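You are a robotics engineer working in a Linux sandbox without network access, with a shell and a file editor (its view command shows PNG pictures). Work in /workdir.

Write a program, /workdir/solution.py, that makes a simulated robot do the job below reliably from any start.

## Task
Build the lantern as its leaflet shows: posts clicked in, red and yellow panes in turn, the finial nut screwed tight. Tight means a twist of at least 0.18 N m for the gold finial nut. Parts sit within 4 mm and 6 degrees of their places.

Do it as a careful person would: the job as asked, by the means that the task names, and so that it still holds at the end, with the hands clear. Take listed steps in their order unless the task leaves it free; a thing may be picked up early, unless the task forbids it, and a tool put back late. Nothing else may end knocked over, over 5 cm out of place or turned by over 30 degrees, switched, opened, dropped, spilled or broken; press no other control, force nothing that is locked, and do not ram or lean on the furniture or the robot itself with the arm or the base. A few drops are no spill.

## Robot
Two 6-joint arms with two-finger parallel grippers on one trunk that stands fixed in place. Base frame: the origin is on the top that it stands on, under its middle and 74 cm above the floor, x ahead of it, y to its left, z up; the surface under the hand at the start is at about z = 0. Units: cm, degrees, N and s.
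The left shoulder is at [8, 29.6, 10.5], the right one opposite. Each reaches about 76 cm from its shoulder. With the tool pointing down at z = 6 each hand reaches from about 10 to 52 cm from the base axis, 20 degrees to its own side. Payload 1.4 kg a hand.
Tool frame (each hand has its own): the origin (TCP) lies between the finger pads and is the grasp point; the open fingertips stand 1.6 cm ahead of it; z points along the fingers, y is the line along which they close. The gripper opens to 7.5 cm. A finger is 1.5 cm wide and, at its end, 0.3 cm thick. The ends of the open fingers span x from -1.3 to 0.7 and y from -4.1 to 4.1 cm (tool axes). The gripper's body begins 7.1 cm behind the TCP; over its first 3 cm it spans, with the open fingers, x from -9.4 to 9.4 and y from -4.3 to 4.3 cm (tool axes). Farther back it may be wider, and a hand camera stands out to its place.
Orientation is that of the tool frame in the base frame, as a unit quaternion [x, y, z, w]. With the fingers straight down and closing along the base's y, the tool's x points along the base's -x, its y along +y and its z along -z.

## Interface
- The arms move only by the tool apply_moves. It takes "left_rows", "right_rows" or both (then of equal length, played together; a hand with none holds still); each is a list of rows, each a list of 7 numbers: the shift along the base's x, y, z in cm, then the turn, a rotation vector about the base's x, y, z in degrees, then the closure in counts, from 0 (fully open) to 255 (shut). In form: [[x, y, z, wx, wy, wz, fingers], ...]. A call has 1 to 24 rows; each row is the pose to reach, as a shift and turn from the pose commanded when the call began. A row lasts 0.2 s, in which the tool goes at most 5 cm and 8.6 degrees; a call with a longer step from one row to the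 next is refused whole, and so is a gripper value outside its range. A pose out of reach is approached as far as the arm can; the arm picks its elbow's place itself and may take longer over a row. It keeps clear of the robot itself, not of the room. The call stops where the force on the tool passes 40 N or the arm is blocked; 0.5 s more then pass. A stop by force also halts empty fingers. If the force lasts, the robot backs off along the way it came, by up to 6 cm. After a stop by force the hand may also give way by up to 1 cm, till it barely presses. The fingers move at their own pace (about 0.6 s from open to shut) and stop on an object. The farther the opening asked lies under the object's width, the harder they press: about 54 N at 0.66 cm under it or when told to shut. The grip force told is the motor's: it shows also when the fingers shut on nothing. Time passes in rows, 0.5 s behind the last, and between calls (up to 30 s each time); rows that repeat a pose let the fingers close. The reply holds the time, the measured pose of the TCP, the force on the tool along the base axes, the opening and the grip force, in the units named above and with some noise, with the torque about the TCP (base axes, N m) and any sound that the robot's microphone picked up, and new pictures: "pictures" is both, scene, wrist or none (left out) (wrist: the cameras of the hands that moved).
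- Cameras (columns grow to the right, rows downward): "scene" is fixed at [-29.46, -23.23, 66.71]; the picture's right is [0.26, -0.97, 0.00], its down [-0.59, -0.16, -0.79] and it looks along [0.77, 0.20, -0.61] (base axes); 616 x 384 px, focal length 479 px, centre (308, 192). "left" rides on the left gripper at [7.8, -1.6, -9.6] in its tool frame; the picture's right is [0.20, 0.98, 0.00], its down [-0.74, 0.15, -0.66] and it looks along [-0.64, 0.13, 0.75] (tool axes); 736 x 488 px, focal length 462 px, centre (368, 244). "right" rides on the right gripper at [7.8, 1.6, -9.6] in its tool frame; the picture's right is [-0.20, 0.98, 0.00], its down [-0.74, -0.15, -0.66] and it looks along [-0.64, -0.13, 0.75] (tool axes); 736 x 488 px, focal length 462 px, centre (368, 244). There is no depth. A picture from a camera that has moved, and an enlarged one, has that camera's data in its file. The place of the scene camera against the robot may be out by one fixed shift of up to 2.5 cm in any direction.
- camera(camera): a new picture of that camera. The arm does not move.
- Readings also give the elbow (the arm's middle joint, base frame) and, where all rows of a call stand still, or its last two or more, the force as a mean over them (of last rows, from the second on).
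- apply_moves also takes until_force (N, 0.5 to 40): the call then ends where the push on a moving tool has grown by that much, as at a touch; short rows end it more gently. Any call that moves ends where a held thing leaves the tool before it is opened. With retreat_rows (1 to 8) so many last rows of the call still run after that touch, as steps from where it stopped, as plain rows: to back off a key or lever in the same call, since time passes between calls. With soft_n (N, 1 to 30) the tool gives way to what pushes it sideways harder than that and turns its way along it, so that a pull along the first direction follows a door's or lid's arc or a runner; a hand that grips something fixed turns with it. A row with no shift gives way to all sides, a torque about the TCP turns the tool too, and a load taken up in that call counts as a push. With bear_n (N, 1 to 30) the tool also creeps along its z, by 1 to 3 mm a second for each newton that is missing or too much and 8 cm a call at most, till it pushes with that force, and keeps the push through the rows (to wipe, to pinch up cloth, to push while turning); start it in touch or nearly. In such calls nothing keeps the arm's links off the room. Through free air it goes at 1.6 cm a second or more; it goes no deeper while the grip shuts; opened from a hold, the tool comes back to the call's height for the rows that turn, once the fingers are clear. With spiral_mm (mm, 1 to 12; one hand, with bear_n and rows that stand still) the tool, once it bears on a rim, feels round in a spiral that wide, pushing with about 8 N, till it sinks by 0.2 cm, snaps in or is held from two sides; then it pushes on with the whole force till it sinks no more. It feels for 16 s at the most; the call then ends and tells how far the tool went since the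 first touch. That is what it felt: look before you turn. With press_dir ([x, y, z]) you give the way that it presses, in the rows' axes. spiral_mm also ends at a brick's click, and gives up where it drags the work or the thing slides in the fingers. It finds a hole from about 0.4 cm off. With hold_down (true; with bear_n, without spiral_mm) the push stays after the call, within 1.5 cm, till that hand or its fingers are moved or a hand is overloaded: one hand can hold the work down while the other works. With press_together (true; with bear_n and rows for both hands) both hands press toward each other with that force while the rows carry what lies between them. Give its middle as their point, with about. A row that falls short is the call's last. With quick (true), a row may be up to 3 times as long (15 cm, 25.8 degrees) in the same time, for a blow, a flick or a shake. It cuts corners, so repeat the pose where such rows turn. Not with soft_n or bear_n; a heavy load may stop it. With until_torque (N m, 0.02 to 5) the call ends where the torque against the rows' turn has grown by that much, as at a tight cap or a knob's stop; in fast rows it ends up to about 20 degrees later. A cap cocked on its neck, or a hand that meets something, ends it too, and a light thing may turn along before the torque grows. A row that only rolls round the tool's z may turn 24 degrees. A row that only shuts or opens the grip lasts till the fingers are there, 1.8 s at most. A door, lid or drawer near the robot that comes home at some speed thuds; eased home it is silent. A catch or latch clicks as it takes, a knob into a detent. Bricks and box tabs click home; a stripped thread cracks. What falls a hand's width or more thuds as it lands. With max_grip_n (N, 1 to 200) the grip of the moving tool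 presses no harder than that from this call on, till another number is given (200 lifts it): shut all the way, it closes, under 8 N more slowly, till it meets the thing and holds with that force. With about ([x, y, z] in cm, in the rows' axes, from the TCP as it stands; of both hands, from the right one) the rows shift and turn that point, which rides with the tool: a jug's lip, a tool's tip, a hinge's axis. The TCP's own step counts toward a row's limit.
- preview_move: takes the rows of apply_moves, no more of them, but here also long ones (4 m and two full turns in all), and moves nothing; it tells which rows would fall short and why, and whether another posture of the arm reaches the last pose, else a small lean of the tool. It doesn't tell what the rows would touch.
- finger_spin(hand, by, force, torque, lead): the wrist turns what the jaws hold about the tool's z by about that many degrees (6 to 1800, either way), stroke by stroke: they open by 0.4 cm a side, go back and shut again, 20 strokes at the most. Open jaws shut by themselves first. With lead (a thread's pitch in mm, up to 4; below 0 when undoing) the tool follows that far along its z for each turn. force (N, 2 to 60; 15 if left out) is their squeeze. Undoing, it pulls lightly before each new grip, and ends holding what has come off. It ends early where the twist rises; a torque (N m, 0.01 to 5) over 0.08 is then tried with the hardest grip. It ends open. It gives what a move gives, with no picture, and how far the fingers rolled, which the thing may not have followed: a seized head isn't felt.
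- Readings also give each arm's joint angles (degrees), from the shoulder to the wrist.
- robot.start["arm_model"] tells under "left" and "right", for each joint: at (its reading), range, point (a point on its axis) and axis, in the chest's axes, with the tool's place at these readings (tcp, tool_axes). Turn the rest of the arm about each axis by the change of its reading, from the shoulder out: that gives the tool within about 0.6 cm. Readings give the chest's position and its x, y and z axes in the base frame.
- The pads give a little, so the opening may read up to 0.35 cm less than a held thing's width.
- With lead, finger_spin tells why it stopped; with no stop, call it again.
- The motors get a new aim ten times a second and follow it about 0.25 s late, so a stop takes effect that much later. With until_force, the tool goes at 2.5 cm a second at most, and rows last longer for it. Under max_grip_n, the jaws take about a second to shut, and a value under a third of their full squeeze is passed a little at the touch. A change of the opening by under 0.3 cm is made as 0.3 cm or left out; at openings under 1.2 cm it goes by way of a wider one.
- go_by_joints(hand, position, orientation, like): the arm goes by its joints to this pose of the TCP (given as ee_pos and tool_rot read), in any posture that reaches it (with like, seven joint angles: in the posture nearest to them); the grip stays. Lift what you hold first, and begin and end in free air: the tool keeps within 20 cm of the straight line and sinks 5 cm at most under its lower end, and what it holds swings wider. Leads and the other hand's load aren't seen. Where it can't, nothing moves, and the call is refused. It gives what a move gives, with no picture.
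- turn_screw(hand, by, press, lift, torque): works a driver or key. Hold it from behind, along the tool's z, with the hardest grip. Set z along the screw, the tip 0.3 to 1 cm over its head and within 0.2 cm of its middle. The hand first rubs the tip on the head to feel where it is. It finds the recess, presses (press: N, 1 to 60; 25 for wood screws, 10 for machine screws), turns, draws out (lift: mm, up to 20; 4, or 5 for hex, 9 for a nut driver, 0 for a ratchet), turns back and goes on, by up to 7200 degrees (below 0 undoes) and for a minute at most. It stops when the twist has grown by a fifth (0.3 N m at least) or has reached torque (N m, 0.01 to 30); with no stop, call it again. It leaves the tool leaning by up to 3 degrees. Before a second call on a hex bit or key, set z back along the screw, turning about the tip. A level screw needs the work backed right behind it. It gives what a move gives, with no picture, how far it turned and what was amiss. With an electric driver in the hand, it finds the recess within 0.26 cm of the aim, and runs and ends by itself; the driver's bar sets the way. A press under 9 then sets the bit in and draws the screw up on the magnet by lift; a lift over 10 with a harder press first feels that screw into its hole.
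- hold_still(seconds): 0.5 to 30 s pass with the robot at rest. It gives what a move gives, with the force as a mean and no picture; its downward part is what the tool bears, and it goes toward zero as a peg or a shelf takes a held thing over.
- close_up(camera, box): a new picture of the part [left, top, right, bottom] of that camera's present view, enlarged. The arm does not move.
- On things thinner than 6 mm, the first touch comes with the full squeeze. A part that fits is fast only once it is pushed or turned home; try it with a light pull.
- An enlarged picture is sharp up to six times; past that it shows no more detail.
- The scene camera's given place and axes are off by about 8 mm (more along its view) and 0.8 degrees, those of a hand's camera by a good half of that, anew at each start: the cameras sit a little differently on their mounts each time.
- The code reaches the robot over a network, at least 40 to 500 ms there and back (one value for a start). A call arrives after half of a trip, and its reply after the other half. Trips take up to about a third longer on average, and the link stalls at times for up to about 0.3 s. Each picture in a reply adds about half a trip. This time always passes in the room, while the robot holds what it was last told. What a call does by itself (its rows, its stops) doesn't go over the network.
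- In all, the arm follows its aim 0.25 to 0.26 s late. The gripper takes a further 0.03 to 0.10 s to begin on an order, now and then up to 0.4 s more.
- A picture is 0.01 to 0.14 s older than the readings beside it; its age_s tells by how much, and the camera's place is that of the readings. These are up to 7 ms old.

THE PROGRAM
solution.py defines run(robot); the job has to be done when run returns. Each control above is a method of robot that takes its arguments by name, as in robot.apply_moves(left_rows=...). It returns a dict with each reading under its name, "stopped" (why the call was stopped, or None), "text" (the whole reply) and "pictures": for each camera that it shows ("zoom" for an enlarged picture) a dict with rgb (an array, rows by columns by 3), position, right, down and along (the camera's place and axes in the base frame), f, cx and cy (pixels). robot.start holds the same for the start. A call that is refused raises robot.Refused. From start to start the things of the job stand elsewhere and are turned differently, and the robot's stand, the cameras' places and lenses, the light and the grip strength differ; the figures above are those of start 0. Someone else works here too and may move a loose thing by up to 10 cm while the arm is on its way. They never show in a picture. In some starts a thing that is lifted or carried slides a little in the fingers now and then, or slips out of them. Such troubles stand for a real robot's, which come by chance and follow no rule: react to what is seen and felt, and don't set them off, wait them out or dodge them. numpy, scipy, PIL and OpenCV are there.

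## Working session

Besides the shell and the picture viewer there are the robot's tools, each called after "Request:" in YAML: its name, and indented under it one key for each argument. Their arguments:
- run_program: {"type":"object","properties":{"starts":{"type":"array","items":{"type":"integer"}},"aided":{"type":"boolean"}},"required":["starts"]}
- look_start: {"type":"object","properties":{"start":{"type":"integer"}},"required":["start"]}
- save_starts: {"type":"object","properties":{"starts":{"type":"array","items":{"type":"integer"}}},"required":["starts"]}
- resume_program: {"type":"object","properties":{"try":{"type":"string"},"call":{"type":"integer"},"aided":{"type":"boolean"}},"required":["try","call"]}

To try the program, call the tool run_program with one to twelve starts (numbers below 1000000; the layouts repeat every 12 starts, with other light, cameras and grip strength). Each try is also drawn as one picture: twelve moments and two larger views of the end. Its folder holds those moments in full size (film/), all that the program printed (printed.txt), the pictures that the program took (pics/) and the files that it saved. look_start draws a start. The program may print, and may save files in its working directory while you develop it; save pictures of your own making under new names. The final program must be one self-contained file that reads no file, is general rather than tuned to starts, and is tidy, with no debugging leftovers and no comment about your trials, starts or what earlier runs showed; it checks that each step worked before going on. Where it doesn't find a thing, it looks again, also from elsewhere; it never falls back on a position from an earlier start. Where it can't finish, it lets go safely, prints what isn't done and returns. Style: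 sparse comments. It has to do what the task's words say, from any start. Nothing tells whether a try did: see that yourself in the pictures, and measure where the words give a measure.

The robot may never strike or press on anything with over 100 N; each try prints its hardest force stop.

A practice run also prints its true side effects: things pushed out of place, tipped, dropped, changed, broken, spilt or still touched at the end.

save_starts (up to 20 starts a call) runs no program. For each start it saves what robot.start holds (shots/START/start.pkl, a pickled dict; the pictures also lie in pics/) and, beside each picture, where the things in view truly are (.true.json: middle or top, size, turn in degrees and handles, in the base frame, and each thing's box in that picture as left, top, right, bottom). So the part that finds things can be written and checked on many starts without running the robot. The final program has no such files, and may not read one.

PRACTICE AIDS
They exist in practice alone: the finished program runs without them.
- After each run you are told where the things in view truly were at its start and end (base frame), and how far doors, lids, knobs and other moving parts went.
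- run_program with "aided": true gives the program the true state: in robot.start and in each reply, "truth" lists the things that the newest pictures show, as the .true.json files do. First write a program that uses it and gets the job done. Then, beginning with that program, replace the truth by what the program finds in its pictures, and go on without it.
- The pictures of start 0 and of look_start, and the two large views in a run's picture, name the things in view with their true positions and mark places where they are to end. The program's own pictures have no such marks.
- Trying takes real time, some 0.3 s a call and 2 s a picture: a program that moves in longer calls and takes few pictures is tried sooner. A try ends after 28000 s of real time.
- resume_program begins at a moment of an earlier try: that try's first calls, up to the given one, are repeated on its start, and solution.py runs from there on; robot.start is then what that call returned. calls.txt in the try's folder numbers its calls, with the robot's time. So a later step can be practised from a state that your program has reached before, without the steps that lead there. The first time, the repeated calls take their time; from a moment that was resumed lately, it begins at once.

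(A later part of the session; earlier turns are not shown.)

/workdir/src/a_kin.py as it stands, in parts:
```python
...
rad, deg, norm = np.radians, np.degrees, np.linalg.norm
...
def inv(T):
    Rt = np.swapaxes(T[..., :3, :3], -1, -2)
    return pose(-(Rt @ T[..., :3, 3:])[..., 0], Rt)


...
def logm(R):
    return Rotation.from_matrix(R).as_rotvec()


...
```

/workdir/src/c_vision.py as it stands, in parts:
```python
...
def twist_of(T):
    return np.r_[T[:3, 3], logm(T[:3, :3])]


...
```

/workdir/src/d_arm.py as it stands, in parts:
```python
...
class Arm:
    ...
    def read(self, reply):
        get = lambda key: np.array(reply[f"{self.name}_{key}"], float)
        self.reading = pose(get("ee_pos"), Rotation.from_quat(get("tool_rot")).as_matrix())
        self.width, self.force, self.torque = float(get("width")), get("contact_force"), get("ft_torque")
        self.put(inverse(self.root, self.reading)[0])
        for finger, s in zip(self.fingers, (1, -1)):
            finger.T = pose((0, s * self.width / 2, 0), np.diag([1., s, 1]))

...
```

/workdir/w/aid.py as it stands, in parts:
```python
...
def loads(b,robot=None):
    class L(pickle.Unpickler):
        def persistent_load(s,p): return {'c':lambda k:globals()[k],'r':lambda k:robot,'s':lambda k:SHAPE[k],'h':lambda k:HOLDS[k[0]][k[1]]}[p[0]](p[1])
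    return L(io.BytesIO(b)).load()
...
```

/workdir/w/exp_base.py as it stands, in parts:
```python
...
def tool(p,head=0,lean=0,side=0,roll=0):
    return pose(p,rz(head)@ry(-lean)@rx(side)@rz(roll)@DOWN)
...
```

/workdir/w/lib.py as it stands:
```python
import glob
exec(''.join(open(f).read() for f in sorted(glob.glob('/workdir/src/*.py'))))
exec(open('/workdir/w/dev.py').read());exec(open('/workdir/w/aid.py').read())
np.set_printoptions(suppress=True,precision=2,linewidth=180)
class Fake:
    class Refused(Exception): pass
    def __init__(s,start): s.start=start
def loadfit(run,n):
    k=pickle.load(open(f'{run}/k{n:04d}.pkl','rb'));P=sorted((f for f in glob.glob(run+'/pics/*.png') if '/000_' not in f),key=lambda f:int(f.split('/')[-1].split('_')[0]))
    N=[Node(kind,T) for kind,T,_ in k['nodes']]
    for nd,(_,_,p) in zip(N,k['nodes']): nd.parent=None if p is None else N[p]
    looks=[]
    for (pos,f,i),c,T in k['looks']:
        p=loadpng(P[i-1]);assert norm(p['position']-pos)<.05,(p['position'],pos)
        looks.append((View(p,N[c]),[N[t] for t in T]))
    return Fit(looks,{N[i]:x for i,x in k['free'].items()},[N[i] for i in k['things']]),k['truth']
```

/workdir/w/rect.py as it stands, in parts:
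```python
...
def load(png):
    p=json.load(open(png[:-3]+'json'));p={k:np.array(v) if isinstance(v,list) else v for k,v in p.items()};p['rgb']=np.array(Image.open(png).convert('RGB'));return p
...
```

Request:
run_program:
  starts: [21]
  aided: true

```text
start 21: the program ran to its end; ended at 839 s after 644 calls; force stops 0; side effects: lamp finial is still touched; picture: runs/022_start21/film.png
truly, at the start (base frame, cm): lantern base middle [20.9, -9.4, 7.2], turned -140.0 degrees; red lantern pane middle [23.7, -27.6, 5.1], turned -95.0 degrees; yellow lantern pane middle [23.0, -36.2, 5.1], turned -95.0 degrees; red lantern pane middle [30.5, -36.8, 5.1], turned -95.0 degrees; yellow lantern pane middle [31.2, -28.2, 5.1], turned -95.0 degrees; red lantern pane middle [38.6, -28.8, 5.1], turned -95.0 degrees; yellow lantern pane middle [37.9, -37.4, 5.1], turned -95.0 degrees; ring light middle [14.3, 9.7, 2.2], turned -109.0 degrees; lantern roof middle [46.7, -11.1, 1.9], turned -95.0 degrees; lantern post middle [28.2, 25.3, 5.3], turned -104.0 degrees; lantern post middle [26.5, 18.5, 5.3], turned -104.0 degrees; lantern post middle [35.0, 23.6, 5.3], turned -104.0 degrees; lantern post middle [33.3, 16.8, 5.3], turned -104.0 degrees; lantern post middle [41.8, 22.0, 5.3], turned -104.0 degrees; lantern post middle [40.1, 15.2, 5.3], turned -104.0 degrees; gold finial nut middle [51.4, 4.1, 1.3], turned -100.0 degrees
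truly, at the end (base frame, cm): lantern base middle [20.4, -5.8, 7.2], turned -35.0 degrees; red lantern pane middle [23.7, -27.6, 5.1], turned -95.0 degrees; yellow lantern pane middle [23.0, -36.2, 5.1], turned -95.0 degrees; red lantern pane middle [30.5, -36.8, 5.1], turned -95.0 degrees; yellow lantern pane middle [31.2, -28.2, 5.1], turned -95.0 degrees; red lantern pane middle [38.6, -28.8, 5.1], turned -95.0 degrees; yellow lantern pane middle [37.9, -37.4, 5.1], turned -95.0 degrees; ring light middle [14.3, 9.7, 2.2], turned -109.0 degrees; lantern roof middle [46.7, -11.1, 1.9], turned -95.0 degrees; lantern post middle [28.2, 25.3, 5.3], turned -104.0 degrees; lantern post middle [26.5, 18.5, 5.3], turned -104.0 degrees; lantern post middle [35.0, 23.6, 5.3], turned -104.0 degrees; lantern post middle [33.3, 16.8, 5.3], turned -104.0 degrees; lantern post middle [41.8, 22.0, 5.3], turned -104.0 degrees; lantern post middle [40.1, 15.2, 5.3], turned -104.0 degrees; gold finial nut middle [20.3, -5.7, 16.5], turned 147.0 degrees
0.14  0.    0.02] w 2.52 []
  [612] pull 0.6 0.52 left lag [ 1.6  0.1 -3.7] F [-1.6  4.8 -9. ] tq [-0.1   0.01  0.04] w 2.52 []
  PEEK pulled [('base', [20.6, -5.9, 7.3], -36.0, 1), ('roof', [46.7, -11.1, 1.9], -95.0, 0), (' nut', [20.6, -6.0, 16.2], 126.0, 1)]
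  [616] undone left lag [-0.4  0.1 -0.3] F [-1.5  5.4 -2.7] tq [ 0.04  0.05 -0.05] w 2.52 []
  PEEK undone [('base', [20.5, -5.8, 7.2], -35.0, 0), ('roof', [46.7, -11.1, 1.9], -95.0, 0), (' nut', [20.7, -6.2, 16.6], -154.0, 0)]
ASIDE (0, 0) 0
  [622] fix base: 0.99:256/0.92:53 all 0.98:309 | 0.92:21/0.92:23 all 0.92:44 palm(2.1,0.1) palm(0.8,0.0) nut(0.1,0.1) base(1.2,0.6)
  miss [0.26 0.72] ([1.4, 0.6, 0.2], [20.4, -6.0, 16.4], 146.0, 1) ([1.2, 0.7, -0.1], [20.5, -5.8, 7.2], -35.0, 0)
  [626] fix base: 1.00:258/0.91:51 all 0.98:309 | 0.94:21/0.92:22 all 0.93:44 palm(0.5,0.1) palm(0.2,0.0) nut(0.1,0.6) base(0.1,0.2)
  miss [0.09 0.83] ([1.4, 0.7, 0.2], [20.4, -5.9, 16.3], 147.0, 1) ([1.3, 0.7, -0.1], [20.5, -5.8, 7.2], -35.0, 0)
  [629] touch [-0.09  0.03  0.57] left lag [ 1.  -1.2 -0.2] F [ 1.5 -2.1  1.9] tq [ 0.04  0.02 -0.02] w 2.52 []
  [630] touch [ 0.02 -0.01  0.45] left lag [ 1.2 -1.3  0. ] F [-0.6  0.8 -0.4] tq [ 0.04 -0.01  0.02] w 2.52 []
  [631] touch [0.01 0.03 0.33] left lag [ 1.3 -1.1  0.3] F [ 1.3 -5.   5. ] tq [ 0.49 -0.07  0.04] w 2.52 []
  [632] touch [0.01 0.03 0.29] left lag [ 1.4 -0.8  1.5] F [ 0.7 -5.   7.6] tq [ 0.43 -0.07  0.01] w 2.52 []
  [633] touch [0.01 0.03 0.28] left lag [ 1.6 -0.5  2.8] F [ 0.4 -3.8  8.6] tq [ 0.4  -0.07  0.03] w 2.52 []
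  PEEK touch [('base', [20.4, -5.8, 7.2], -35.0, 0), ('roof', [46.7, -11.1, 1.9], -95.0, 0), (' nut', [20.5, -5.8, 16.1], 147.0, 0)]
  [635] turned left lag [ 0.8 -0.1  2.1] F [-3.3  4.3  0.8] tq [ 0.01 -0.16  0.04] w 2.52 []
  PEEK turned [('base', [20.4, -5.8, 7.2], -35.0, 0), ('roof', [46.7, -11.1, 1.9], -95.0, 0), (' nut', [20.5, -5.8, 16.1], 147.0, 0)]
  [637] pull 0.3 0.44 left lag [ 1.4 -0.8 -1.3] F [-3.1  3.3 -4.5] tq [-0.14 -0.18 -0.01] w 2.52 []
  [638] pull 0.6 0.77 left lag [ 1.  -1.4 -1. ] F [-1.5  2.7 -3.2] tq [-0.02 -0.01  0.01] w 2.52 []
  PEEK pulled [('base', [20.4, -5.8, 7.2], -35.0, 0), ('roof', [46.7, -11.1, 1.9], -95.0, 0), (' nut', [20.5, -6.0, 16.5], 147.0, 0)]
  [642] undone left lag [ 1.6 -1.2 -0.2] F [-1.7  5.7 -3.6] tq [-0.02 -0.01 -0.02] w 2.52 []
  PEEK undone [('base', [20.4, -5.8, 7.2], -35.0, 0), ('roof', [46.7, -11.1, 1.9], -95.0, 0), (' nut', [20.5, -6.1, 16.5], -153.0, 1)]
cpu 69 calls 644 pics 197
```

```bash
cd /workdir; grep -v "fix base\|  scan\|review\|sighting" runs/022_start21/printed.txt | sed "s/('roof', [^)]*), //" | cut -c1-190 | head -150
```

```text
mount left [  0.88 213.16]
mount right [  0.91 196.32]
  sweep 931 [0.12 0.28 0.52]
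calib 0.76 [0.59 0.72]
NUT DETOUR [24. 10.  0.] 1.0 left lean 17.0 14.0
  [51] glance nut: 1.00:29 all 1.00:29 palm(5.4,0.3) nut(0.3,2.0)
  [53] fix nut: 0.92:160 all 0.92:160 palm(6.4,0.4) nut(0.6,0.5)
  [56] fix nut: 0.86:168 all 0.86:168 palm(1.0,0.1) nut(0.5,0.0)
  [60] closed left lag [-0.   0.   1.1] F [ 2.7 -2.   1.2] tq [-0.02  0.05  0.02] w 2.67 []
  [64] lower -0.1 at [-0.01  0.07  0.28] left lag [-1.2  2.   5.1] F [-2.9  2.1 16.3] tq [ 0.09  0.03 -0.01] w 2.65 []
NUT DETOUR [36.  6.  0.] 6.1 right lean 42.0 34.0
  [72] fix nut: 0.80:114 all 0.80:114 palm(4.9,0.3) nut(0.5,0.4)
  [75] fix nut: 0.71:117 all 0.71:117 palm(0.7,0.1) nut(0.4,0.8)
  [77] closed right lag [-0.2  0.4  0.5] F [-3.7 -4.9  0.6] tq [ 0.06  0.04 -0.04] w 2.65 []
  [81] lower -0.1 at [0.21 0.01 0.03] right lag [ 0.2 -0.5  1.6] F [-1.8 -3.   2.7] tq [ 0.02  0.07 -0.02] w 2.54 []
NUT  [22.2 -8.7 14. ] 10.5 left lean 20.0 20.0
  [90] fix nut: 0.96:100 all 0.96:100 palm(7.7,0.6) nut(0.7,0.1)
  [93] fix nut: 0.95:112 all 0.95:112 palm(0.5,0.1) nut(0.1,0.0)
  [95] closed left lag [-0.8  0.3  1.1] F [-1.9  1.2  1.5] tq [-0.02 -0.01  0.  ] w 2.69 []
  watch 2 [(0.25, 2.1, array([ 0.94,  0.33, -0.1 ]), 0.99)]
ASIDE (0.5, 0) 60
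  miss [0.35 1.56] ([1.6, 0.1, 0.1], [20.7, -9.0, 16.2], 112.0, 2) ([1.5, 0.2, -0.0], [20.7, -8.9, 7.2], -140.0, 0)
  miss [0.4  0.62] ([1.5, 0.2, 0.2], [20.7, -9.1, 16.5], 112.0, 1) ([1.4, 0.3, -0.0], [20.7, -8.9, 7.2], -140.0, 0)
  miss [0.12 0.41] ([1.6, 0.1, 0.1], [20.6, -8.7, 16.5], 112.0, 1) ([1.4, 0.3, -0.0], [20.7, -8.9, 7.2], -140.0, 0)
  [115] touch [-0.09  0.05  0.47] left lag [-0.7  1.1 -1.2] F [ 2.9 -5.8  1.9] tq [ 0.09 -0.01 -0.04] w 2.69 []
  [116] touch [-0.02  0.04  0.42] left lag [-0.9  1.5 -0.2] F [ 0.6 -3.5  5.4] tq [ 0.07 -0.01  0.  ] w 2.69 []
  [117] touch [-0.02  0.03  0.39] left lag [-1.1  1.8  1. ] F [ 1.7 -3.1  6.9] tq [ 0.11  0.01 -0.01] w 2.69 []
  [118] touch [-0.02  0.06  0.35] left lag [-1.3  2.4  2.1] F [ 0.7 -2.7  6.4] tq [0.1  0.01 0.01] w 2.69 []
  [119] touch [-0.05  0.05  0.34] left lag [-1.9  2.9  3.4] F [ 0.5 -1.5 10.2] tq [0.13 0.05 0.1 ] w 2.69 []
  PEEK touch [('base', [20.7, -8.9, 7.2], -140.0, 0), (' nut', [20.7, -8.2, 16.1], 112.0, 1)]
  [121] turned left lag [-1.9 -1.9  1.2] F [-3.9  4.2 -2.3] tq [-0.02 -0.01  0.04] w 2.69 []
  PEEK turned [('base', [20.7, -8.9, 7.2], -140.0, 0), (' nut', [21.1, -8.6, 16.1], 52.0, 1)]
  [123] pull 0.3 0.59 left lag [-1.4  0.  -0.5] F [-3.   3.9 -4.2] tq [-0.03  0.04  0.  ] w 2.69 []
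  [124] pull 0.6 1.00 left lag [-1.5 -0.6  0.6] F [-3.   5.  -3.8] tq [-0.05  0.01 -0.01] w 2.69 []
  PEEK pulled [('base', [20.7, -8.9, 7.2], -140.0, 0), (' nut', [21.2, -8.4, 16.9], 52.0, 1)]
  [128] undone left lag [-2.2  2.5 -2.4] F [-0.9  1.9 -2.8] tq [ 0.    0.03 -0.02] w 2.71 []
  PEEK undone [('base', [20.3, -8.5, 7.2], -139.0, 0), (' nut', [20.4, -8.6, 16.4], 171.0, 1)]
ASIDE (0, 0.35) 60
  miss [0.65 0.96] ([1.7, -0.2, 0.1], [20.7, -8.7, 16.6], 111.0, 0) ([1.7, 0.1, -0.0], [20.3, -8.5, 7.2], -139.0, 0)
  miss [0.51 2.67] ([1.9, -0.4, -0.2], [20.2, -8.2, 16.3], 131.0, 1) ([1.7, -0.1, -0.0], [20.2, -8.2, 7.2], -136.0, 0)
  miss [0.35 1.13] ([1.8, -0.3, 0.2], [20.1, -7.9, 16.7], 134.0, 0) ([1.7, -0.1, -0.0], [20.2, -8.2, 7.2], -136.0, 0)
  [145] touch [ 0.03 -0.15  0.66] left lag [ 0.1  0.3 -0.5] F [-2.2  5.1 -4.1] tq [-0.06 -0.01 -0.04] w 2.52 []
  [146] touch [-0.04  0.04  0.46] left lag [-0.2  0.7 -1. ] F [ 0.8 -4.4  2.1] tq [0.01 0.01 0.01] w 2.52 []
  [147] touch [-0.05  0.04  0.43] left lag [-0.7  1.1  0.2] F [ 1.6 -3.8  3.9] tq [ 0.07  0.02 -0.01] w 2.52 []
  [148] touch [-0.03  0.03  0.41] left lag [-1.   1.4  1.4] F [0.4 0.4 2.6] tq [ 0.07  0.04 -0.03] w 2.52 []
  [149] touch [0.02 0.05 0.33] left lag [-0.8  1.8  2.1] F [-1.1  0.7  5.7] tq [ 0.07 -0.01 -0.02] w 2.52 []
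  PEEK touch [('base', [20.2, -8.2, 7.2], -136.0, 0), (' nut', [19.7, -7.8, 16.1], 134.0, 2)]
  [151] turned left lag [-0.6  0.3  1.3] F [-2.1  1.   1.1] tq [ 0.   -0.01  0.07] w 2.52 []
  PEEK turned [('base', [20.2, -8.2, 7.2], -136.0, 0), (' nut', [20.8, -7.8, 16.1], 74.0, 2)]
  [153] pull 0.3 0.70 left lag [-0.3 -0.1  0.7] F [-4.1  5.2 -4.5] tq [-0.04 -0.03  0.01] w 2.52 []
  [154] pull 0.6 0.91 left lag [-0.5 -0.3 -0.3] F [-2.4  4.3 -3.4] tq [-0.04  0.02  0.05] w 2.52 []
  PEEK pulled [('base', [20.2, -8.2, 7.2], -136.0, 0), (' nut', [20.8, -7.9, 16.8], 74.0, 2)]
  [158] undone left lag [-0.2  0.4 -0.3] F [-1.5  6.8 -4.1] tq [-0.06 -0.01  0.  ] w 2.52 []
  PEEK undone [('base', [20.2, -8.2, 7.2], -136.0, 0), (' nut', [19.3, -8.9, 16.6], -166.0, 2)]
ASIDE (-0.3, 0) 60
  miss [0.19 0.44] ([1.9, -0.3, 0.1], [20.0, -8.0, 16.6], 134.0, 2) ([1.8, -0.1, -0.0], [20.2, -8.2, 7.2], -136.0, 0)
  [167] touch [-0.03 -0.01  0.58] left lag [-0.9  2.6  0.7] F [ 1.1 -1.   1.5] tq [0.08 0.02 0.  ] w 2.52 []
  [168] touch [0.06 0.04 0.45] left lag [-0.2  3.   0.9] F [ 0.3 -2.3  4.4] tq [ 0.14 -0.03  0.02] w 2.52 []
  [169] touch [-0.02  0.01  0.43] left lag [-0.4  3.1  2.2] F [ 0.6 -2.5  6.9] tq [ 0.13  0.02 -0.02] w 2.52 []
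  [170] touch [-0.04 -0.01  0.41] left lag [-0.8  3.1  3.4] F [-0.2 -0.8  8.3] tq [ 0.16 -0.03  0.04] w 2.52 []
  PEEK touch [('base', [20.2, -8.2, 7.2], -136.0, 0), (' nut', [20.0, -8.2, 16.2], 134.0, 2)]
  [172] turned left lag [-3.2  2.9  1.2] F [-5.7  5.8 -4.4] tq [-0.13 -0.24  0.08] w 2.52 []
  PEEK turned [('base', [20.6, -7.9, 7.3], -140.0, 1), (' nut', [20.8, -8.0, 16.2], 75.0, 1)]
  [174] pull 0.3 0.46 left lag [-0.7  3.3 -2.4] F [-4.3  4.4 -9. ] tq [-0.12  0.03  0.04] w 2.52 []
  [175] pull 0.6 0.72 left lag [ 0.2  3.5 -2.9] F [ -2.9   4.9 -10.4] tq [-0.07  0.03 -0.04] w 2.52 []
  PEEK pulled [('base', [21.1, -7.7, 7.6], -140.0, 2), (' nut', [21.1, -7.9, 16.5], 75.0, 2)]
  [179] undone left lag [ 1.4  4.1 -0.1] F [-0.7  7.7 -4.4] tq [ 0.09 -0.02 -0.05] w 2.52 []
  PEEK undone [('base', [20.3, -7.7, 7.2], -135.0, 0), (' nut', [19.7, -8.9, 16.7], -165.0, 1)]
ASIDE (0, -0.2) 60
  miss [0.55 1.48] ([1.9, -0.7, 0.1], [20.1, -7.9, 16.4], 135.0, 1) ([1.7, -0.4, -0.0], [20.3, -7.7, 7.2], -135.0, 0)
  miss [0.11 0.88] ([1.8, -0.7, 0.2], [20.1, -7.3, 16.4], 136.0, 2) ([1.7, -0.4, -0.0], [20.3, -7.7, 7.2], -135.0, 0)
  [190] touch [-0.   -0.11  0.59] left lag [-1.1  0.7 -1.1] F [ 1.3 -4.8  1.4] tq [ 0.    0.03 -0.05] w 2.52 []
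  [191] touch [ 0.   -0.08  0.54] left lag [-1.2 -0.2 -0.1] F [-1.1 -0.3 -0.8] tq [-0.05  0.03 -0.05] w 2.52 []
  [192] touch [ 0.02 -0.03  0.41] left lag [-1.1 -0.5  0.1] F [-3.4  4.1 -2.3] tq [ 0.35 -0.02  0.03] w 2.52 []
  [193] touch [ 0.03 -0.12  0.31] left lag [-0.8 -1.7  0.7] F [-0.7 -5.8  3.2] tq [ 0.41 -0.22  0.07] w 2.52 []
  [194] touch [ 0.01 -0.17  0.28] left lag [-0.8 -3.3  1.8] F [-2.8 -2.   0.2] tq [ 0.19 -0.21  0.05] w 2.52 []
  PEEK touch [('base', [20.3, -7.8, 7.2], -135.0, 0), (' nut', [20.3, -7.8, 16.1], 136.0, 0)]
  [196] turned left lag [-8.3  3.1  2.1] F [-7.1  4.5 -0.7] tq [-0.14 -0.26  0.05] w 2.52 []
  PEEK turned [('base', [20.6, -7.4, 7.4], -138.0, 2), (' nut', [20.8, -7.5, 16.3], 77.0, 2)]
  [198] pull 0.3 0.39 left lag [-6.   3.3 -2. ] F [-4.4  6.7 -5.5] tq [-0.23  0.06  0.  ] w 2.52 []
  [199] pull 0.6 0.48 left lag [-2.1  3.1 -4. ] F [-2.2  3.9 -8.3] tq [-0.07  0.08 -0.01] w 2.52 []
  PEEK pulled [('base', [21.5, -7.2, 7.4], -144.0, 2), (' nut', [21.5, -7.5, 16.3], 77.0, 2)]
  [203] undone left lag [ 1.4  3.7 -0. ] F [-0.3  2.  -0.9] tq [0.04 0.   0.  ] w 2.52 []
  PEEK undone [('base', [21.2, -7.1, 7.2], -142.0, 0), (' nut', [19.7, -8.5, 16.6], -163.0, 1)]
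ASIDE (0, 0) 20
Setback: the base is not seen where it was
  sweep 1041 [0.12 0.29 0.63]
  watch 5 [(1.0, 1.8, array([ 0.03,  0.97, -0.24]), 0.51)]
ASIDE (0.5, 0) 60
  miss [0.08 0.46] ([1.2, 0.5, 0.1], [21.2, -7.1, 16.5], 140.0, 1) ([1.2, 0.5, -0.1], [21.2, -7.1, 7.2], -142.0, 0)
  [240] touch [-0.04 -0.    0.68] left lag [-1.   0.9 -0.3] F [-0.4 -1.5  1.1] tq [ 0.06  0.   -0.02] w 2.52 []
  [241] touch [ 0.06 -0.03  0.51] left lag [-0.4  0.5 -0.5] F [ 0.3 -2.9  1.7] tq [ 0.06  0.   -0.04] w 2.52 []
  [242] touch [ 0.   -0.    0.42] left lag [-0.3  0.5  0.1] F [ 0.7 -2.4  1.3] tq [ 0.06 -0.01 -0.02] w 2.52 []
  [243] touch [ 0.03 -0.    0.38] left lag [-0.   0.5  1.3] F [-0.7  1.6  1.1] tq [ 0.03  0.   -0.01] w 2.52 []
  [244] touch [ 0.03 -0.03  0.38] left lag [0.3 0.3 2.8] F [ 0.9 -2.5  6.7] tq [0.07 0.   0.03] w 2.52 []
  PEEK touch [('base', [21.2, -7.1, 7.2], -142.0, 0), (' nut', [21.3, -6.6, 16.2], 140.0, 1)]
  [246] turned left lag [ 2.2 -1.7  1.2] F [ 1.8 -3.6  4.3] tq [-0.02 -0.01  0.07] w 2.52 []
  PEEK turned [('base', [21.2, -7.1, 7.2], -142.0, 0), (' nut', [21.7, -7.0, 16.2], 81.0, 1)]
  [248] pull 0.3 0.69 left lag [ 1.5 -0.3  0.2] F [-4.   4.4 -4. ] tq [-0.06 -0.05  0.04] w 2.52 []
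  [249] pull 0.6 0.99 left lag [ 1.2 -0.1  0.1] F [-3.7  5.8 -3.5] tq [-0.04 -0.03  0.04] w 2.52 []
  PEEK pulled [('base', [21.2, -7.1, 7.2], -142.0, 0), (' nut', [21.6, -6.8, 16.9], 81.0, 1)]
  [253] undone left lag [ 0.1 -0.9  0.9] F [-0.6  5.9 -3.9] tq [-0.04  0.02 -0.05] w 2.52 []
  PEEK undone [('base', [21.2, -7.1, 7.2], -142.0, 0), (' nut', [21.2, -6.8, 16.8], -160.0, 1)]
ASIDE (0, 0.35) 60
  miss [0.21 0.94] ([1.2, 0.4, 0.1], [21.4, -7.0, 16.5], 140.0, 1) ([1.2, 0.5, -0.1], [21.2, -7.1, 7.2], -142.0, 0)
  [263] touch [-0.06  0.06  0.48] left lag [ 0.4  0.2 -0.9] F [ 1.9 -4.8  2.7] tq [0.07 0.05 0.  ] w 2.52 []
  [264] touch [-0.07  0.06  0.45] left lag [-0.3  0.8  0.3] F [ 1.1 -4.1  4.1] tq [ 0.02  0.06 -0.01] w 2.52 []
  [265] touch [0.03 0.07 0.38] left lag [0.  1.5 1. ] F [ 0.6 -3.3  5.8] tq [ 0.08 -0.04  0.01] w 2.52 []
  [266] touch [ 0.04 -0.07  0.36] left lag [0.4 0.8 2.3] F [-1.8  2.6  3. ] tq [ 0.07  0.01 -0.01] w 2.52 []
  [267] touch [ 0.03 -0.08  0.34] left lag [ 0.7 -0.   3.7] F [-1.3  4.2  1.4] tq [-0.02 -0.07 -0.02] w 2.52 []
  PEEK touch [('base', [21.2, -7.1, 7.2], -142.0, 0), (' nut', [20.8, -7.1, 16.2], 140.0, 1)]
  [269] turned left lag [ 3.1 -0.7  0.4] F [ 3.2 -5.   5.1] tq [ 0.08 -0.05  0.07] w 2.52 []
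  PEEK turned [('base', [21.4, -7.2, 7.2], -143.0, 0), (' nut', [21.4, -7.2, 16.1], 81.0, 0)]
  [271] pull 0.3 0.37 left lag [ 1.8  1.5 -2.7] F [-3.3  5.5 -9.5] tq [-0.17 -0.03  0.  ] w 2.52 []
  [272] pull 0.6 0.58 left lag [ 1.6  3.  -3.7] F [ -3.1   5.3 -10.1] tq [-0.05  0.02 -0.01] w 2.52 []
  PEEK pulled [('base', [21.1, -6.6, 7.5], -143.0, 1), (' nut', [21.2, -6.8, 16.4], 80.0, 2)]
  [276] undone left lag [ 1.3 -0.1 -0. ] F [ 0.   4.5 -3.2] tq [ 0.02 -0.02 -0.02] w 2.52 []
  PEEK undone [('base', [20.7, -7.1, 7.2], -138.0, 0), (' nut', [20.8, -7.2, 16.6], -160.0, 1)]
ASIDE (-0.3, 0) 60
  miss [0.41 3.93] ([1.5, 0.5, 0.1], [21.0, -7.0, 16.3], 140.0, 1) ([1.4, 0.5, -0.1], [20.7, -7.1, 7.2], -138.0, 0)
  miss [0.15 0.7 ] ([1.4, 0.5, 0.2], [20.8, -7.0, 16.4], 143.0, 1) ([1.4, 0.5, -0.1], [20.7, -7.1, 7.2], -138.0, 0)
  [288] touch [-0.07  0.1   0.49] left lag [ 0.4  0.4 -0.3] F [ 2.3 -5.2  3.3] tq [ 0.07  0.01 -0.01] w 2.52 []
  [289] touch [-0.04  0.08  0.46] left lag [0.1 1.2 0.7] F [-0.4  1.8 -0.3] tq [0.02 0.04 0.01] w 2.52 []
  [290] touch [0.05 0.12 0.4 ] left lag [0.6 2.4 1.7] F [0.2 0.5 5.1] tq [ 0.14 -0.02  0.02] w 2.52 []
  [291] touch [-0.04 -0.01  0.35] left lag [0.2 2.4 2.7] F [-1.8  5.2  3.9] tq [ 0.03 -0.02  0.06] w 2.52 []
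  [292] touch [0.01 0.02 0.34] left lag [0.3 2.6 4.1] F [-0.4  0.  10.3] tq [0.2  0.02 0.05] w 2.52 []
  PEEK touch [('base', [20.7, -7.1, 7.2], -138.0, 0), (' nut', [20.7, -7.4, 16.2], 144.0, 1)]
  [294] turned left lag [-1.1  0.8  0.4] F [-0.9 -2.7  2.4] tq [ 0.09 -0.29  0.09] w 2.52 []
  PEEK turned [('base', [20.7, -7.2, 7.2], -139.0, 0), (' nut', [20.7, -7.2, 16.1], 85.0, 0)]
  [296] pull 0.3 0.31 left lag [ 0.   1.4 -3.4] F [-0.5  0.2 -6.8] tq [-0.12  0.09 -0.03] w 2.52 []
  [297] pull 0.6 0.49 left lag [ 0.   3.3 -4.6] F [ -5.1   6.2 -10.9] tq [-0.08 -0.02 -0.05] w 2.52 []
  PEEK pulled [('base', [20.9, -6.7, 7.5], -139.0, 1), (' nut', [20.9, -6.9, 16.4], 85.0, 1)]
  [301] undone left lag [ 2.1  3.5 -0.6] F [ 0.   5.9 -3.4] tq [ 0.1  -0.07 -0.03] w 2.52 []
  PEEK undone [('base', [20.7, -6.6, 7.2], -137.0, 0), (' nut', [20.8, -7.5, 16.7], -155.0, 1)]
ASIDE (0, -0.2) 60
  miss [0.53 1.98] ([1.5, 0.3, 0.1], [20.4, -7.1, 16.4], 144.0, 0) ([1.4, 0.2, -0.1], [20.7, -6.6, 7.2], -137.0, 0)
  miss [0.18 0.56] ([1.5, 0.2, 0.2], [20.7, -6.6, 16.5], 145.0, 1) ([1.4, 0.3, -0.1], [20.7, -6.6, 7.2], -137.0, 0)
  [312] touch [-0.1   0.09  0.52] left lag [ 0.6  0.4 -0.6] F [ 2.7 -5.   2.9] tq [ 0.03  0.05 -0.02] w 2.52 []
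  [313] touch [-0.07  0.05  0.49] left lag [-0.1  0.9  0.6] F [ 0.2 -0.8  0.7] tq [0.   0.03 0.01] w 2.52 []
  [314] touch [0.   0.07 0.43] left lag [-0.   1.7  1.5] F [-0.1 -1.4  7.9] tq [0.1  0.   0.03] w 2.52 []
  [315] touch [-0.01  0.07  0.39] left lag [-0.1  2.4  2.5] F [-0.2 -0.7  9. ] tq [0.12 0.03 0.03] w 2.52 []
  [316] touch [0.   0.05 0.38] left lag [-0.1  3.   3.9] F [ 0.   0.6 10.5] tq [0.09 0.   0.06] w 2.52 []
  PEEK touch [('base', [20.7, -6.6, 7.2], -137.0, 0), (' nut', [20.9, -6.4, 16.2], 145.0, 1)]
  [318] turned left lag [-1.1 -1.4  1.5] F [-3.6  4.5  0.6] tq [-0.06  0.01  0.07] w 2.52 []
  PEEK turned [('base', [20.7, -6.6, 7.2], -137.0, 0), (' nut', [21.3, -6.8, 16.2], 86.0, 1)]
  [320] pull 0.3 0.67 left lag [-0.6 -0.7 -0.1] F [-3.   4.6 -2.7] tq [-0.07 -0.01  0.  ] w 2.52 []
  [321] pull 0.6 0.97 left lag [-0.1 -0.9 -0.1] F [-2.1  4.3 -2.8] tq [-0.07  0.03  0.  ] w 2.52 []
  PEEK pulled [('base', [20.7, -6.6, 7.2], -137.0, 0), (' nut', [21.4, -6.7, 16.8], 86.0, 1)]
  [325] undone left lag [ 0.8 -0.4 -0. ] F [-1.3  5.8 -4. ] tq [-0.03 -0.06 -0.06] w 2.6 []
  PEEK undone [('base', [20.5, -6.6, 7.2], -105.0, 0), (' nut', [20.7, -7.0, 16.8], -164.0, 2)]
```

```bash
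cd /workdir && head -40 runs/022_start21/printed.txt | cut -c1-200; ls runs/022_start21 | head -30; cat > w/t27.py <<'E'
exec(open('w/lib.py').read())
import sys
run='runs/022_start21'
for f in sorted(glob.glob(run+'/k0*.pkl'))[:10]:
    k=pickle.load(open(f,'rb'));print(f[-8:],[(t['name'][-4:],t['centre'],t['yaw']) for t in k['truth'] or [] if t['name'] in('lantern base','gold finial nut','lantern roof','ring light')],[(kind,T[:3,3]) for kind,T,p in k['nodes'] if kind in('nut','base','roof','ring') and p is None])
sv,shots=loads(open(glob.glob(run+'/v*.pkl')[0],'rb').read())
for a in sv.room.arms: print(a.name,a.root,deg(a.zero),a.tool[:3,3],deg(logm(a.tool[:3,:3])),twist_of(inv(a.mount)@a.camera.T)*[1,1,1,57,57,57])
E
python3 w/t27.py
```

```text
mount left [  0.88 213.16]
mount right [  0.91 196.32]
  sweep 931 [0.12 0.28 0.52]
  scan base 0.77 [ 21. -10.] [0.97]
  sighting left 0.95 385
  sighting left 0.98 350
  sighting left 0.96 375
  sighting left 0.98 338
  sighting right 0.92 376
  sighting right 0.96 406
  sighting right 0.98 340
  sighting right 0.92 334
calib 0.76 [0.59 0.72]
  scan pane rack 0.38 [ 32.5 -31.5] [0.95]
  scan post rack 0.43 [34.5 21.5] [0.88]
  scan roof 0.68 [48.  -9.5] [0.96]
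  scan ring 0.75 [15.  10.5] [0.79]
  scan nut 0.73 [52.  6.] [0.86 0.86 0.42]
NUT DETOUR [24. 10.  0.] 1.0 left lean 17.0 14.0
  [51] glance nut: 1.00:29 all 1.00:29 palm(5.4,0.3) nut(0.3,2.0)
  [53] fix nut: 0.92:160 all 0.92:160 palm(6.4,0.4) nut(0.6,0.5)
  [56] fix nut: 0.86:168 all 0.86:168 palm(1.0,0.1) nut(0.5,0.0)
  [60] closed left lag [-0.   0.   1.1] F [ 2.7 -2.   1.2] tq [-0.02  0.05  0.02] w 2.67 []
  [64] lower -0.1 at [-0.01  0.07  0.28] left lag [-1.2  2.   5.1] F [-2.9  2.1 16.3] tq [ 0.09  0.03 -0.01] w 2.65 []
NUT DETOUR [36.  6.  0.] 6.1 right lean 42.0 34.0
  [72] fix nut: 0.80:114 all 0.80:114 palm(4.9,0.3) nut(0.5,0.4)
  [75] fix nut: 0.71:117 all 0.71:117 palm(0.7,0.1) nut(0.4,0.8)
  [77] closed right lag [-0.2  0.4  0.5] F [-3.7 -4.9  0.6] tq [ 0.06  0.04 -0.04] w 2.65 []
  [81] lower -0.1 at [0.21 0.01 0.03] right lag [ 0.2 -0.5  1.6] F [-1.8 -3.   2.7] tq [ 0.02  0.07 -0.02] w 2.54 []
NUT  [22.2 -8.7 14. ] 10.5 left lean 20.0 20.0
  [90] fix nut: 0.96:100 all 0.96:100 palm(7.7,0.6) nut(0.7,0.1)
  [93] fix nut: 0.95:112 all 0.95:112 palm(0.5,0.1) nut(0.1,0.0)
  [95] closed left lag [-0.8  0.3  1.1] F [-1.9  1.2  1.5] tq [-0.02 -0.01  0.  ] w 2.69 []
  watch 2 [(0.25, 2.1, array([ 0.94,  0.33, -0.1 ]), 0.99)]
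  [100] fix base: 0.98:194/0.79:61 all 0.93:255 | 0.00:0/0.00:0 all 0.00:0 palm(3.0,0.6) palm(0.0,0.0) nut(0.9,0.9) base(0.3,0.0)
ASIDE (0.5, 0) 60
  [104] fix base: 1.00:218/0.79:53 all 0.96:271 | 0.00:0/0.00:0 all 0.00:0 palm(2.2,0.1) palm(0.0,0.0) nut(1.3,1.4) base(0.4,0.1)
  miss [0.35 1.56] ([1.6, 0.1, 0.1], [20.7, -9.0, 16.2], 112.0, 2) ([1.5, 0.2, -0.0], [20.7, -8.9, 7.2], -140.0, 0)
  [107] fix base: 1.00:196/0.74:53 all 0.94:250 | 0.00:0/0.00:0 all 0.00:0 palm(2.4,0.1) palm(0.0,0.0) nut(0.3,0.3) base(1.3,0.0)
  miss [0.4  0.62] ([1.5, 0.2, 0.2], [20.7, -9.1, 16.5], 112.0, 1) ([1.4, 0.3, -0.0], [20.7, -8.9, 7.2], -140.0, 0)
calls.txt
f0051_0_glance_nut.jpg
f0053_0_fix_nut.jpg
f0056_0_fix_nut.jpg
f0072_0_fix_nut.jpg
f0075_0_fix_nut.jpg
f0090_0_fix_nut.jpg
f0093_0_fix_nut.jpg
f0100_0_fix_base.jpg
f0100_1_fix_base.jpg
f0104_0_fix_base.jpg
f0104_1_fix_base.jpg
f0107_0_fix_base.jpg
f0107_1_fix_base.jpg
f0111_0_fix_base.jpg
f0111_1_fix_base.jpg
f0134_0_fix_base.jpg
f0134_1_fix_base.jpg
f0138_0_fix_base.jpg
f0138_1_fix_base.jpg
f0142_0_fix_base.jpg
f0142_1_fix_base.jpg
f0164_0_fix_base.jpg
f0164_1_fix_base.jpg
f0184_0_fix_base.jpg
f0184_1_fix_base.jpg
f0187_0_fix_base.jpg
f0187_1_fix_base.jpg
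f0208_0_fix_base.jpg
f0208_1_fix_base.jpg
0051.pkl [('base', [20.9, -9.4, 7.2], -140.0), ('ight', [14.3, 9.7, 2.2], -109.0), ('roof', [46.7, -11.1, 1.9], -95.0), (' nut', [51.4, 4.1, 1.3], -100.0)] [('roof', array([48.04, -9.73,  0.  ])), ('ring', array([14.91, 10.38, -0.  ])), ('base', array([22.2 , -8.75,  0.  ])), ('nut', array([52.86,  7.53,  1.34]))]
0053.pkl [('base', [20.9, -9.4, 7.2], -140.0), ('ight', [14.3, 9.7, 2.2], -109.0), ('roof', [46.7, -11.1, 1.9], -95.0), (' nut', [51.4, 4.1, 1.3], -100.0)] [('roof', array([48.04, -9.73,  0.  ])), ('ring', array([14.91, 10.38, -0.  ])), ('base', array([22.2 , -8.75,  0.  ])), ('nut', array([52.86,  7.53,  1.34]))]
0056.pkl [('base', [20.9, -9.4, 7.2], -140.0), ('ight', [14.3, 9.7, 2.2], -109.0), ('roof', [46.7, -11.1, 1.9], -95.0), (' nut', [51.4, 4.1, 1.3], -100.0)] [('roof', array([48.04, -9.73,  0.  ])), ('ring', array([14.91, 10.38, -0.  ])), ('base', array([22.2 , -8.75,  0.  ])), ('nut', array([52.81,  7.56,  1.34]))]
0072.pkl [('base', [20.9, -9.4, 7.2], -140.0), ('ight', [14.3, 9.7, 2.2], -109.0), ('roof', [46.7, -11.1, 1.9], -95.0), (' nut', [23.7, 9.4, 1.2], 45.0)] [('roof', array([48.04, -9.73,  0.  ])), ('ring', array([14.91, 10.38, -0.  ])), ('base', array([22.2 , -8.75,  0.  ])), ('nut', array([22.46, 10.82,  1.35]))]
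0075.pkl [('base', [20.9, -9.4, 7.2], -140.0), ('ight', [14.3, 9.7, 2.2], -109.0), ('roof', [46.7, -11.1, 1.9], -95.0), (' nut', [23.7, 9.4, 1.2], 45.0)] [('roof', array([48.04, -9.73,  0.  ])), ('ring', array([14.91, 10.38, -0.  ])), ('base', array([22.2 , -8.75,  0.  ])), ('nut', array([22.48, 10.86,  1.35]))]
0090.pkl [('base', [20.9, -9.4, 7.2], -140.0), ('ight', [14.3, 9.7, 2.2], -109.0), ('roof', [46.7, -11.1, 1.9], -95.0), (' nut', [34.6, 5.0, 1.9], 147.0)] [('roof', array([48.04, -9.73,  0.  ])), ('ring', array([14.91, 10.38, -0.  ])), ('base', array([22.2 , -8.75,  0.  ])), ('nut', array([36.,  6.,  0.]))]
0093.pkl [('base', [20.9, -9.4, 7.2], -140.0), ('ight', [14.3, 9.7, 2.2], -109.0), ('roof', [46.7, -11.1, 1.9], -95.0), (' nut', [34.6, 5.0, 1.9], 147.0)] [('roof', array([48.04, -9.73,  0.  ])), ('ring', array([14.91, 10.38, -0.  ])), ('base', array([22.2 , -8.75,  0.  ])), ('nut', array([35.94,  6.04, -0.  ]))]
0100.pkl [('base', [20.9, -9.4, 7.2], -140.0), ('ight', [14.3, 9.7, 2.2], -109.0), ('roof', [46.7, -11.1, 1.9], -95.0), (' nut', [20.9, -9.4, 17.4], 109.0)] [('roof', array([48.04, -9.73,  0.  ])), ('ring', array([14.91, 10.38, -0.  ])), ('base', array([22.2 , -8.75,  0.  ]))]
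0104.pkl [('base', [20.7, -8.9, 7.2], -140.0), ('ight', [14.3, 9.7, 2.2], -109.0), ('roof', [46.7, -11.1, 1.9], -95.0), (' nut', [20.7, -9.0, 16.2], 112.0)] [('roof', array([48.04, -9.73,  0.  ])), ('ring', array([14.91, 10.38, -0.  ])), ('base', array([22.19, -8.72, -0.  ]))]
0107.pkl [('base', [20.7, -8.9, 7.2], -140.0), ('ight', [14.3, 9.7, 2.2], -109.0), ('roof', [46.7, -11.1, 1.9], -95.0), (' nut', [20.7, -9.1, 16.5], 112.0)] [('roof', array([48.04, -9.73,  0.  ])), ('ring', array([14.91, 10.38, -0.  ])), ('base', array([22.18, -8.68,  0.  ]))]
left [ 5.99 30.01 10.5 ] [ 1.94  1.64 -1.12  2.17  1.17  4.43] [ 0.01  0.12 -0.04] [-0.41  0.4   0.16] [-0.01 -0.31  0.71  0.03 -0.03  0.27]
right [  5.99 -29.99  10.5 ] [ 0.83  0.6  -1.09 -2.88  1.04 -2.91] [0.12 0.   0.06] [ 0.11  0.01 -0.21] [-0.77 -0.26 -0.5   0.05  0.14 -0.07]
```

```bash
cd /workdir && wc -l src/*.py && ls w runs
```

```text
  145 src/a_kin.py
   80 src/b_shapes.py
  296 src/c_vision.py
  348 src/d_arm.py
  115 src/e_find.py
  173 src/e_plan.py
  208 src/f_survey.py
  396 src/g_job.py
 1761 total
runs:
002_start1
003_start4
004_start4
005_start4
006_start4
007_start2
008_start4
009_start0
009_start4
009_start7
010_start7
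011_start7
012_start7
014_start4
014_start9
015_start12
015_start13
016_start16
017_start16
018_start16
019_start16
020_start16
021_start16
022_start21

w:
a.png
aid.py
b.png
base0.py
cal.py
dev.py
dumpl.py
ed.py
err.pkl
exp_base.py
f_job_old.py
g_x+.png
g_x+f.png
g_x-.png
g_x-s.png
g_y+.png
g_y+f.png
grid.py
kin.py
layout_table.py
layouts.py
lib.py
m0.png
m1.png
m2.png
mont.py
o1.txt
o2.txt
prof.py
r.sh
rect.py
rect2.py
src_bak5
src_ctx3
state.py
t1.py
t10.py
t11.py
t12.py
t13.py
t14.py
t15.py
t16.py
t17.py
t18.py
t19.py
t2.py
t20.py
t21.py
t22.py
t23.py
t24.py
t25.py
t26.py
t27.py
t3.py
t4.py
t5.py
t6.py
t7.py
t8.py
t9.py
tab.py
x.sh
x1.py
x2.py
x3.py
x4.py
x5.py
x6.py
x7.py
x8.py
```

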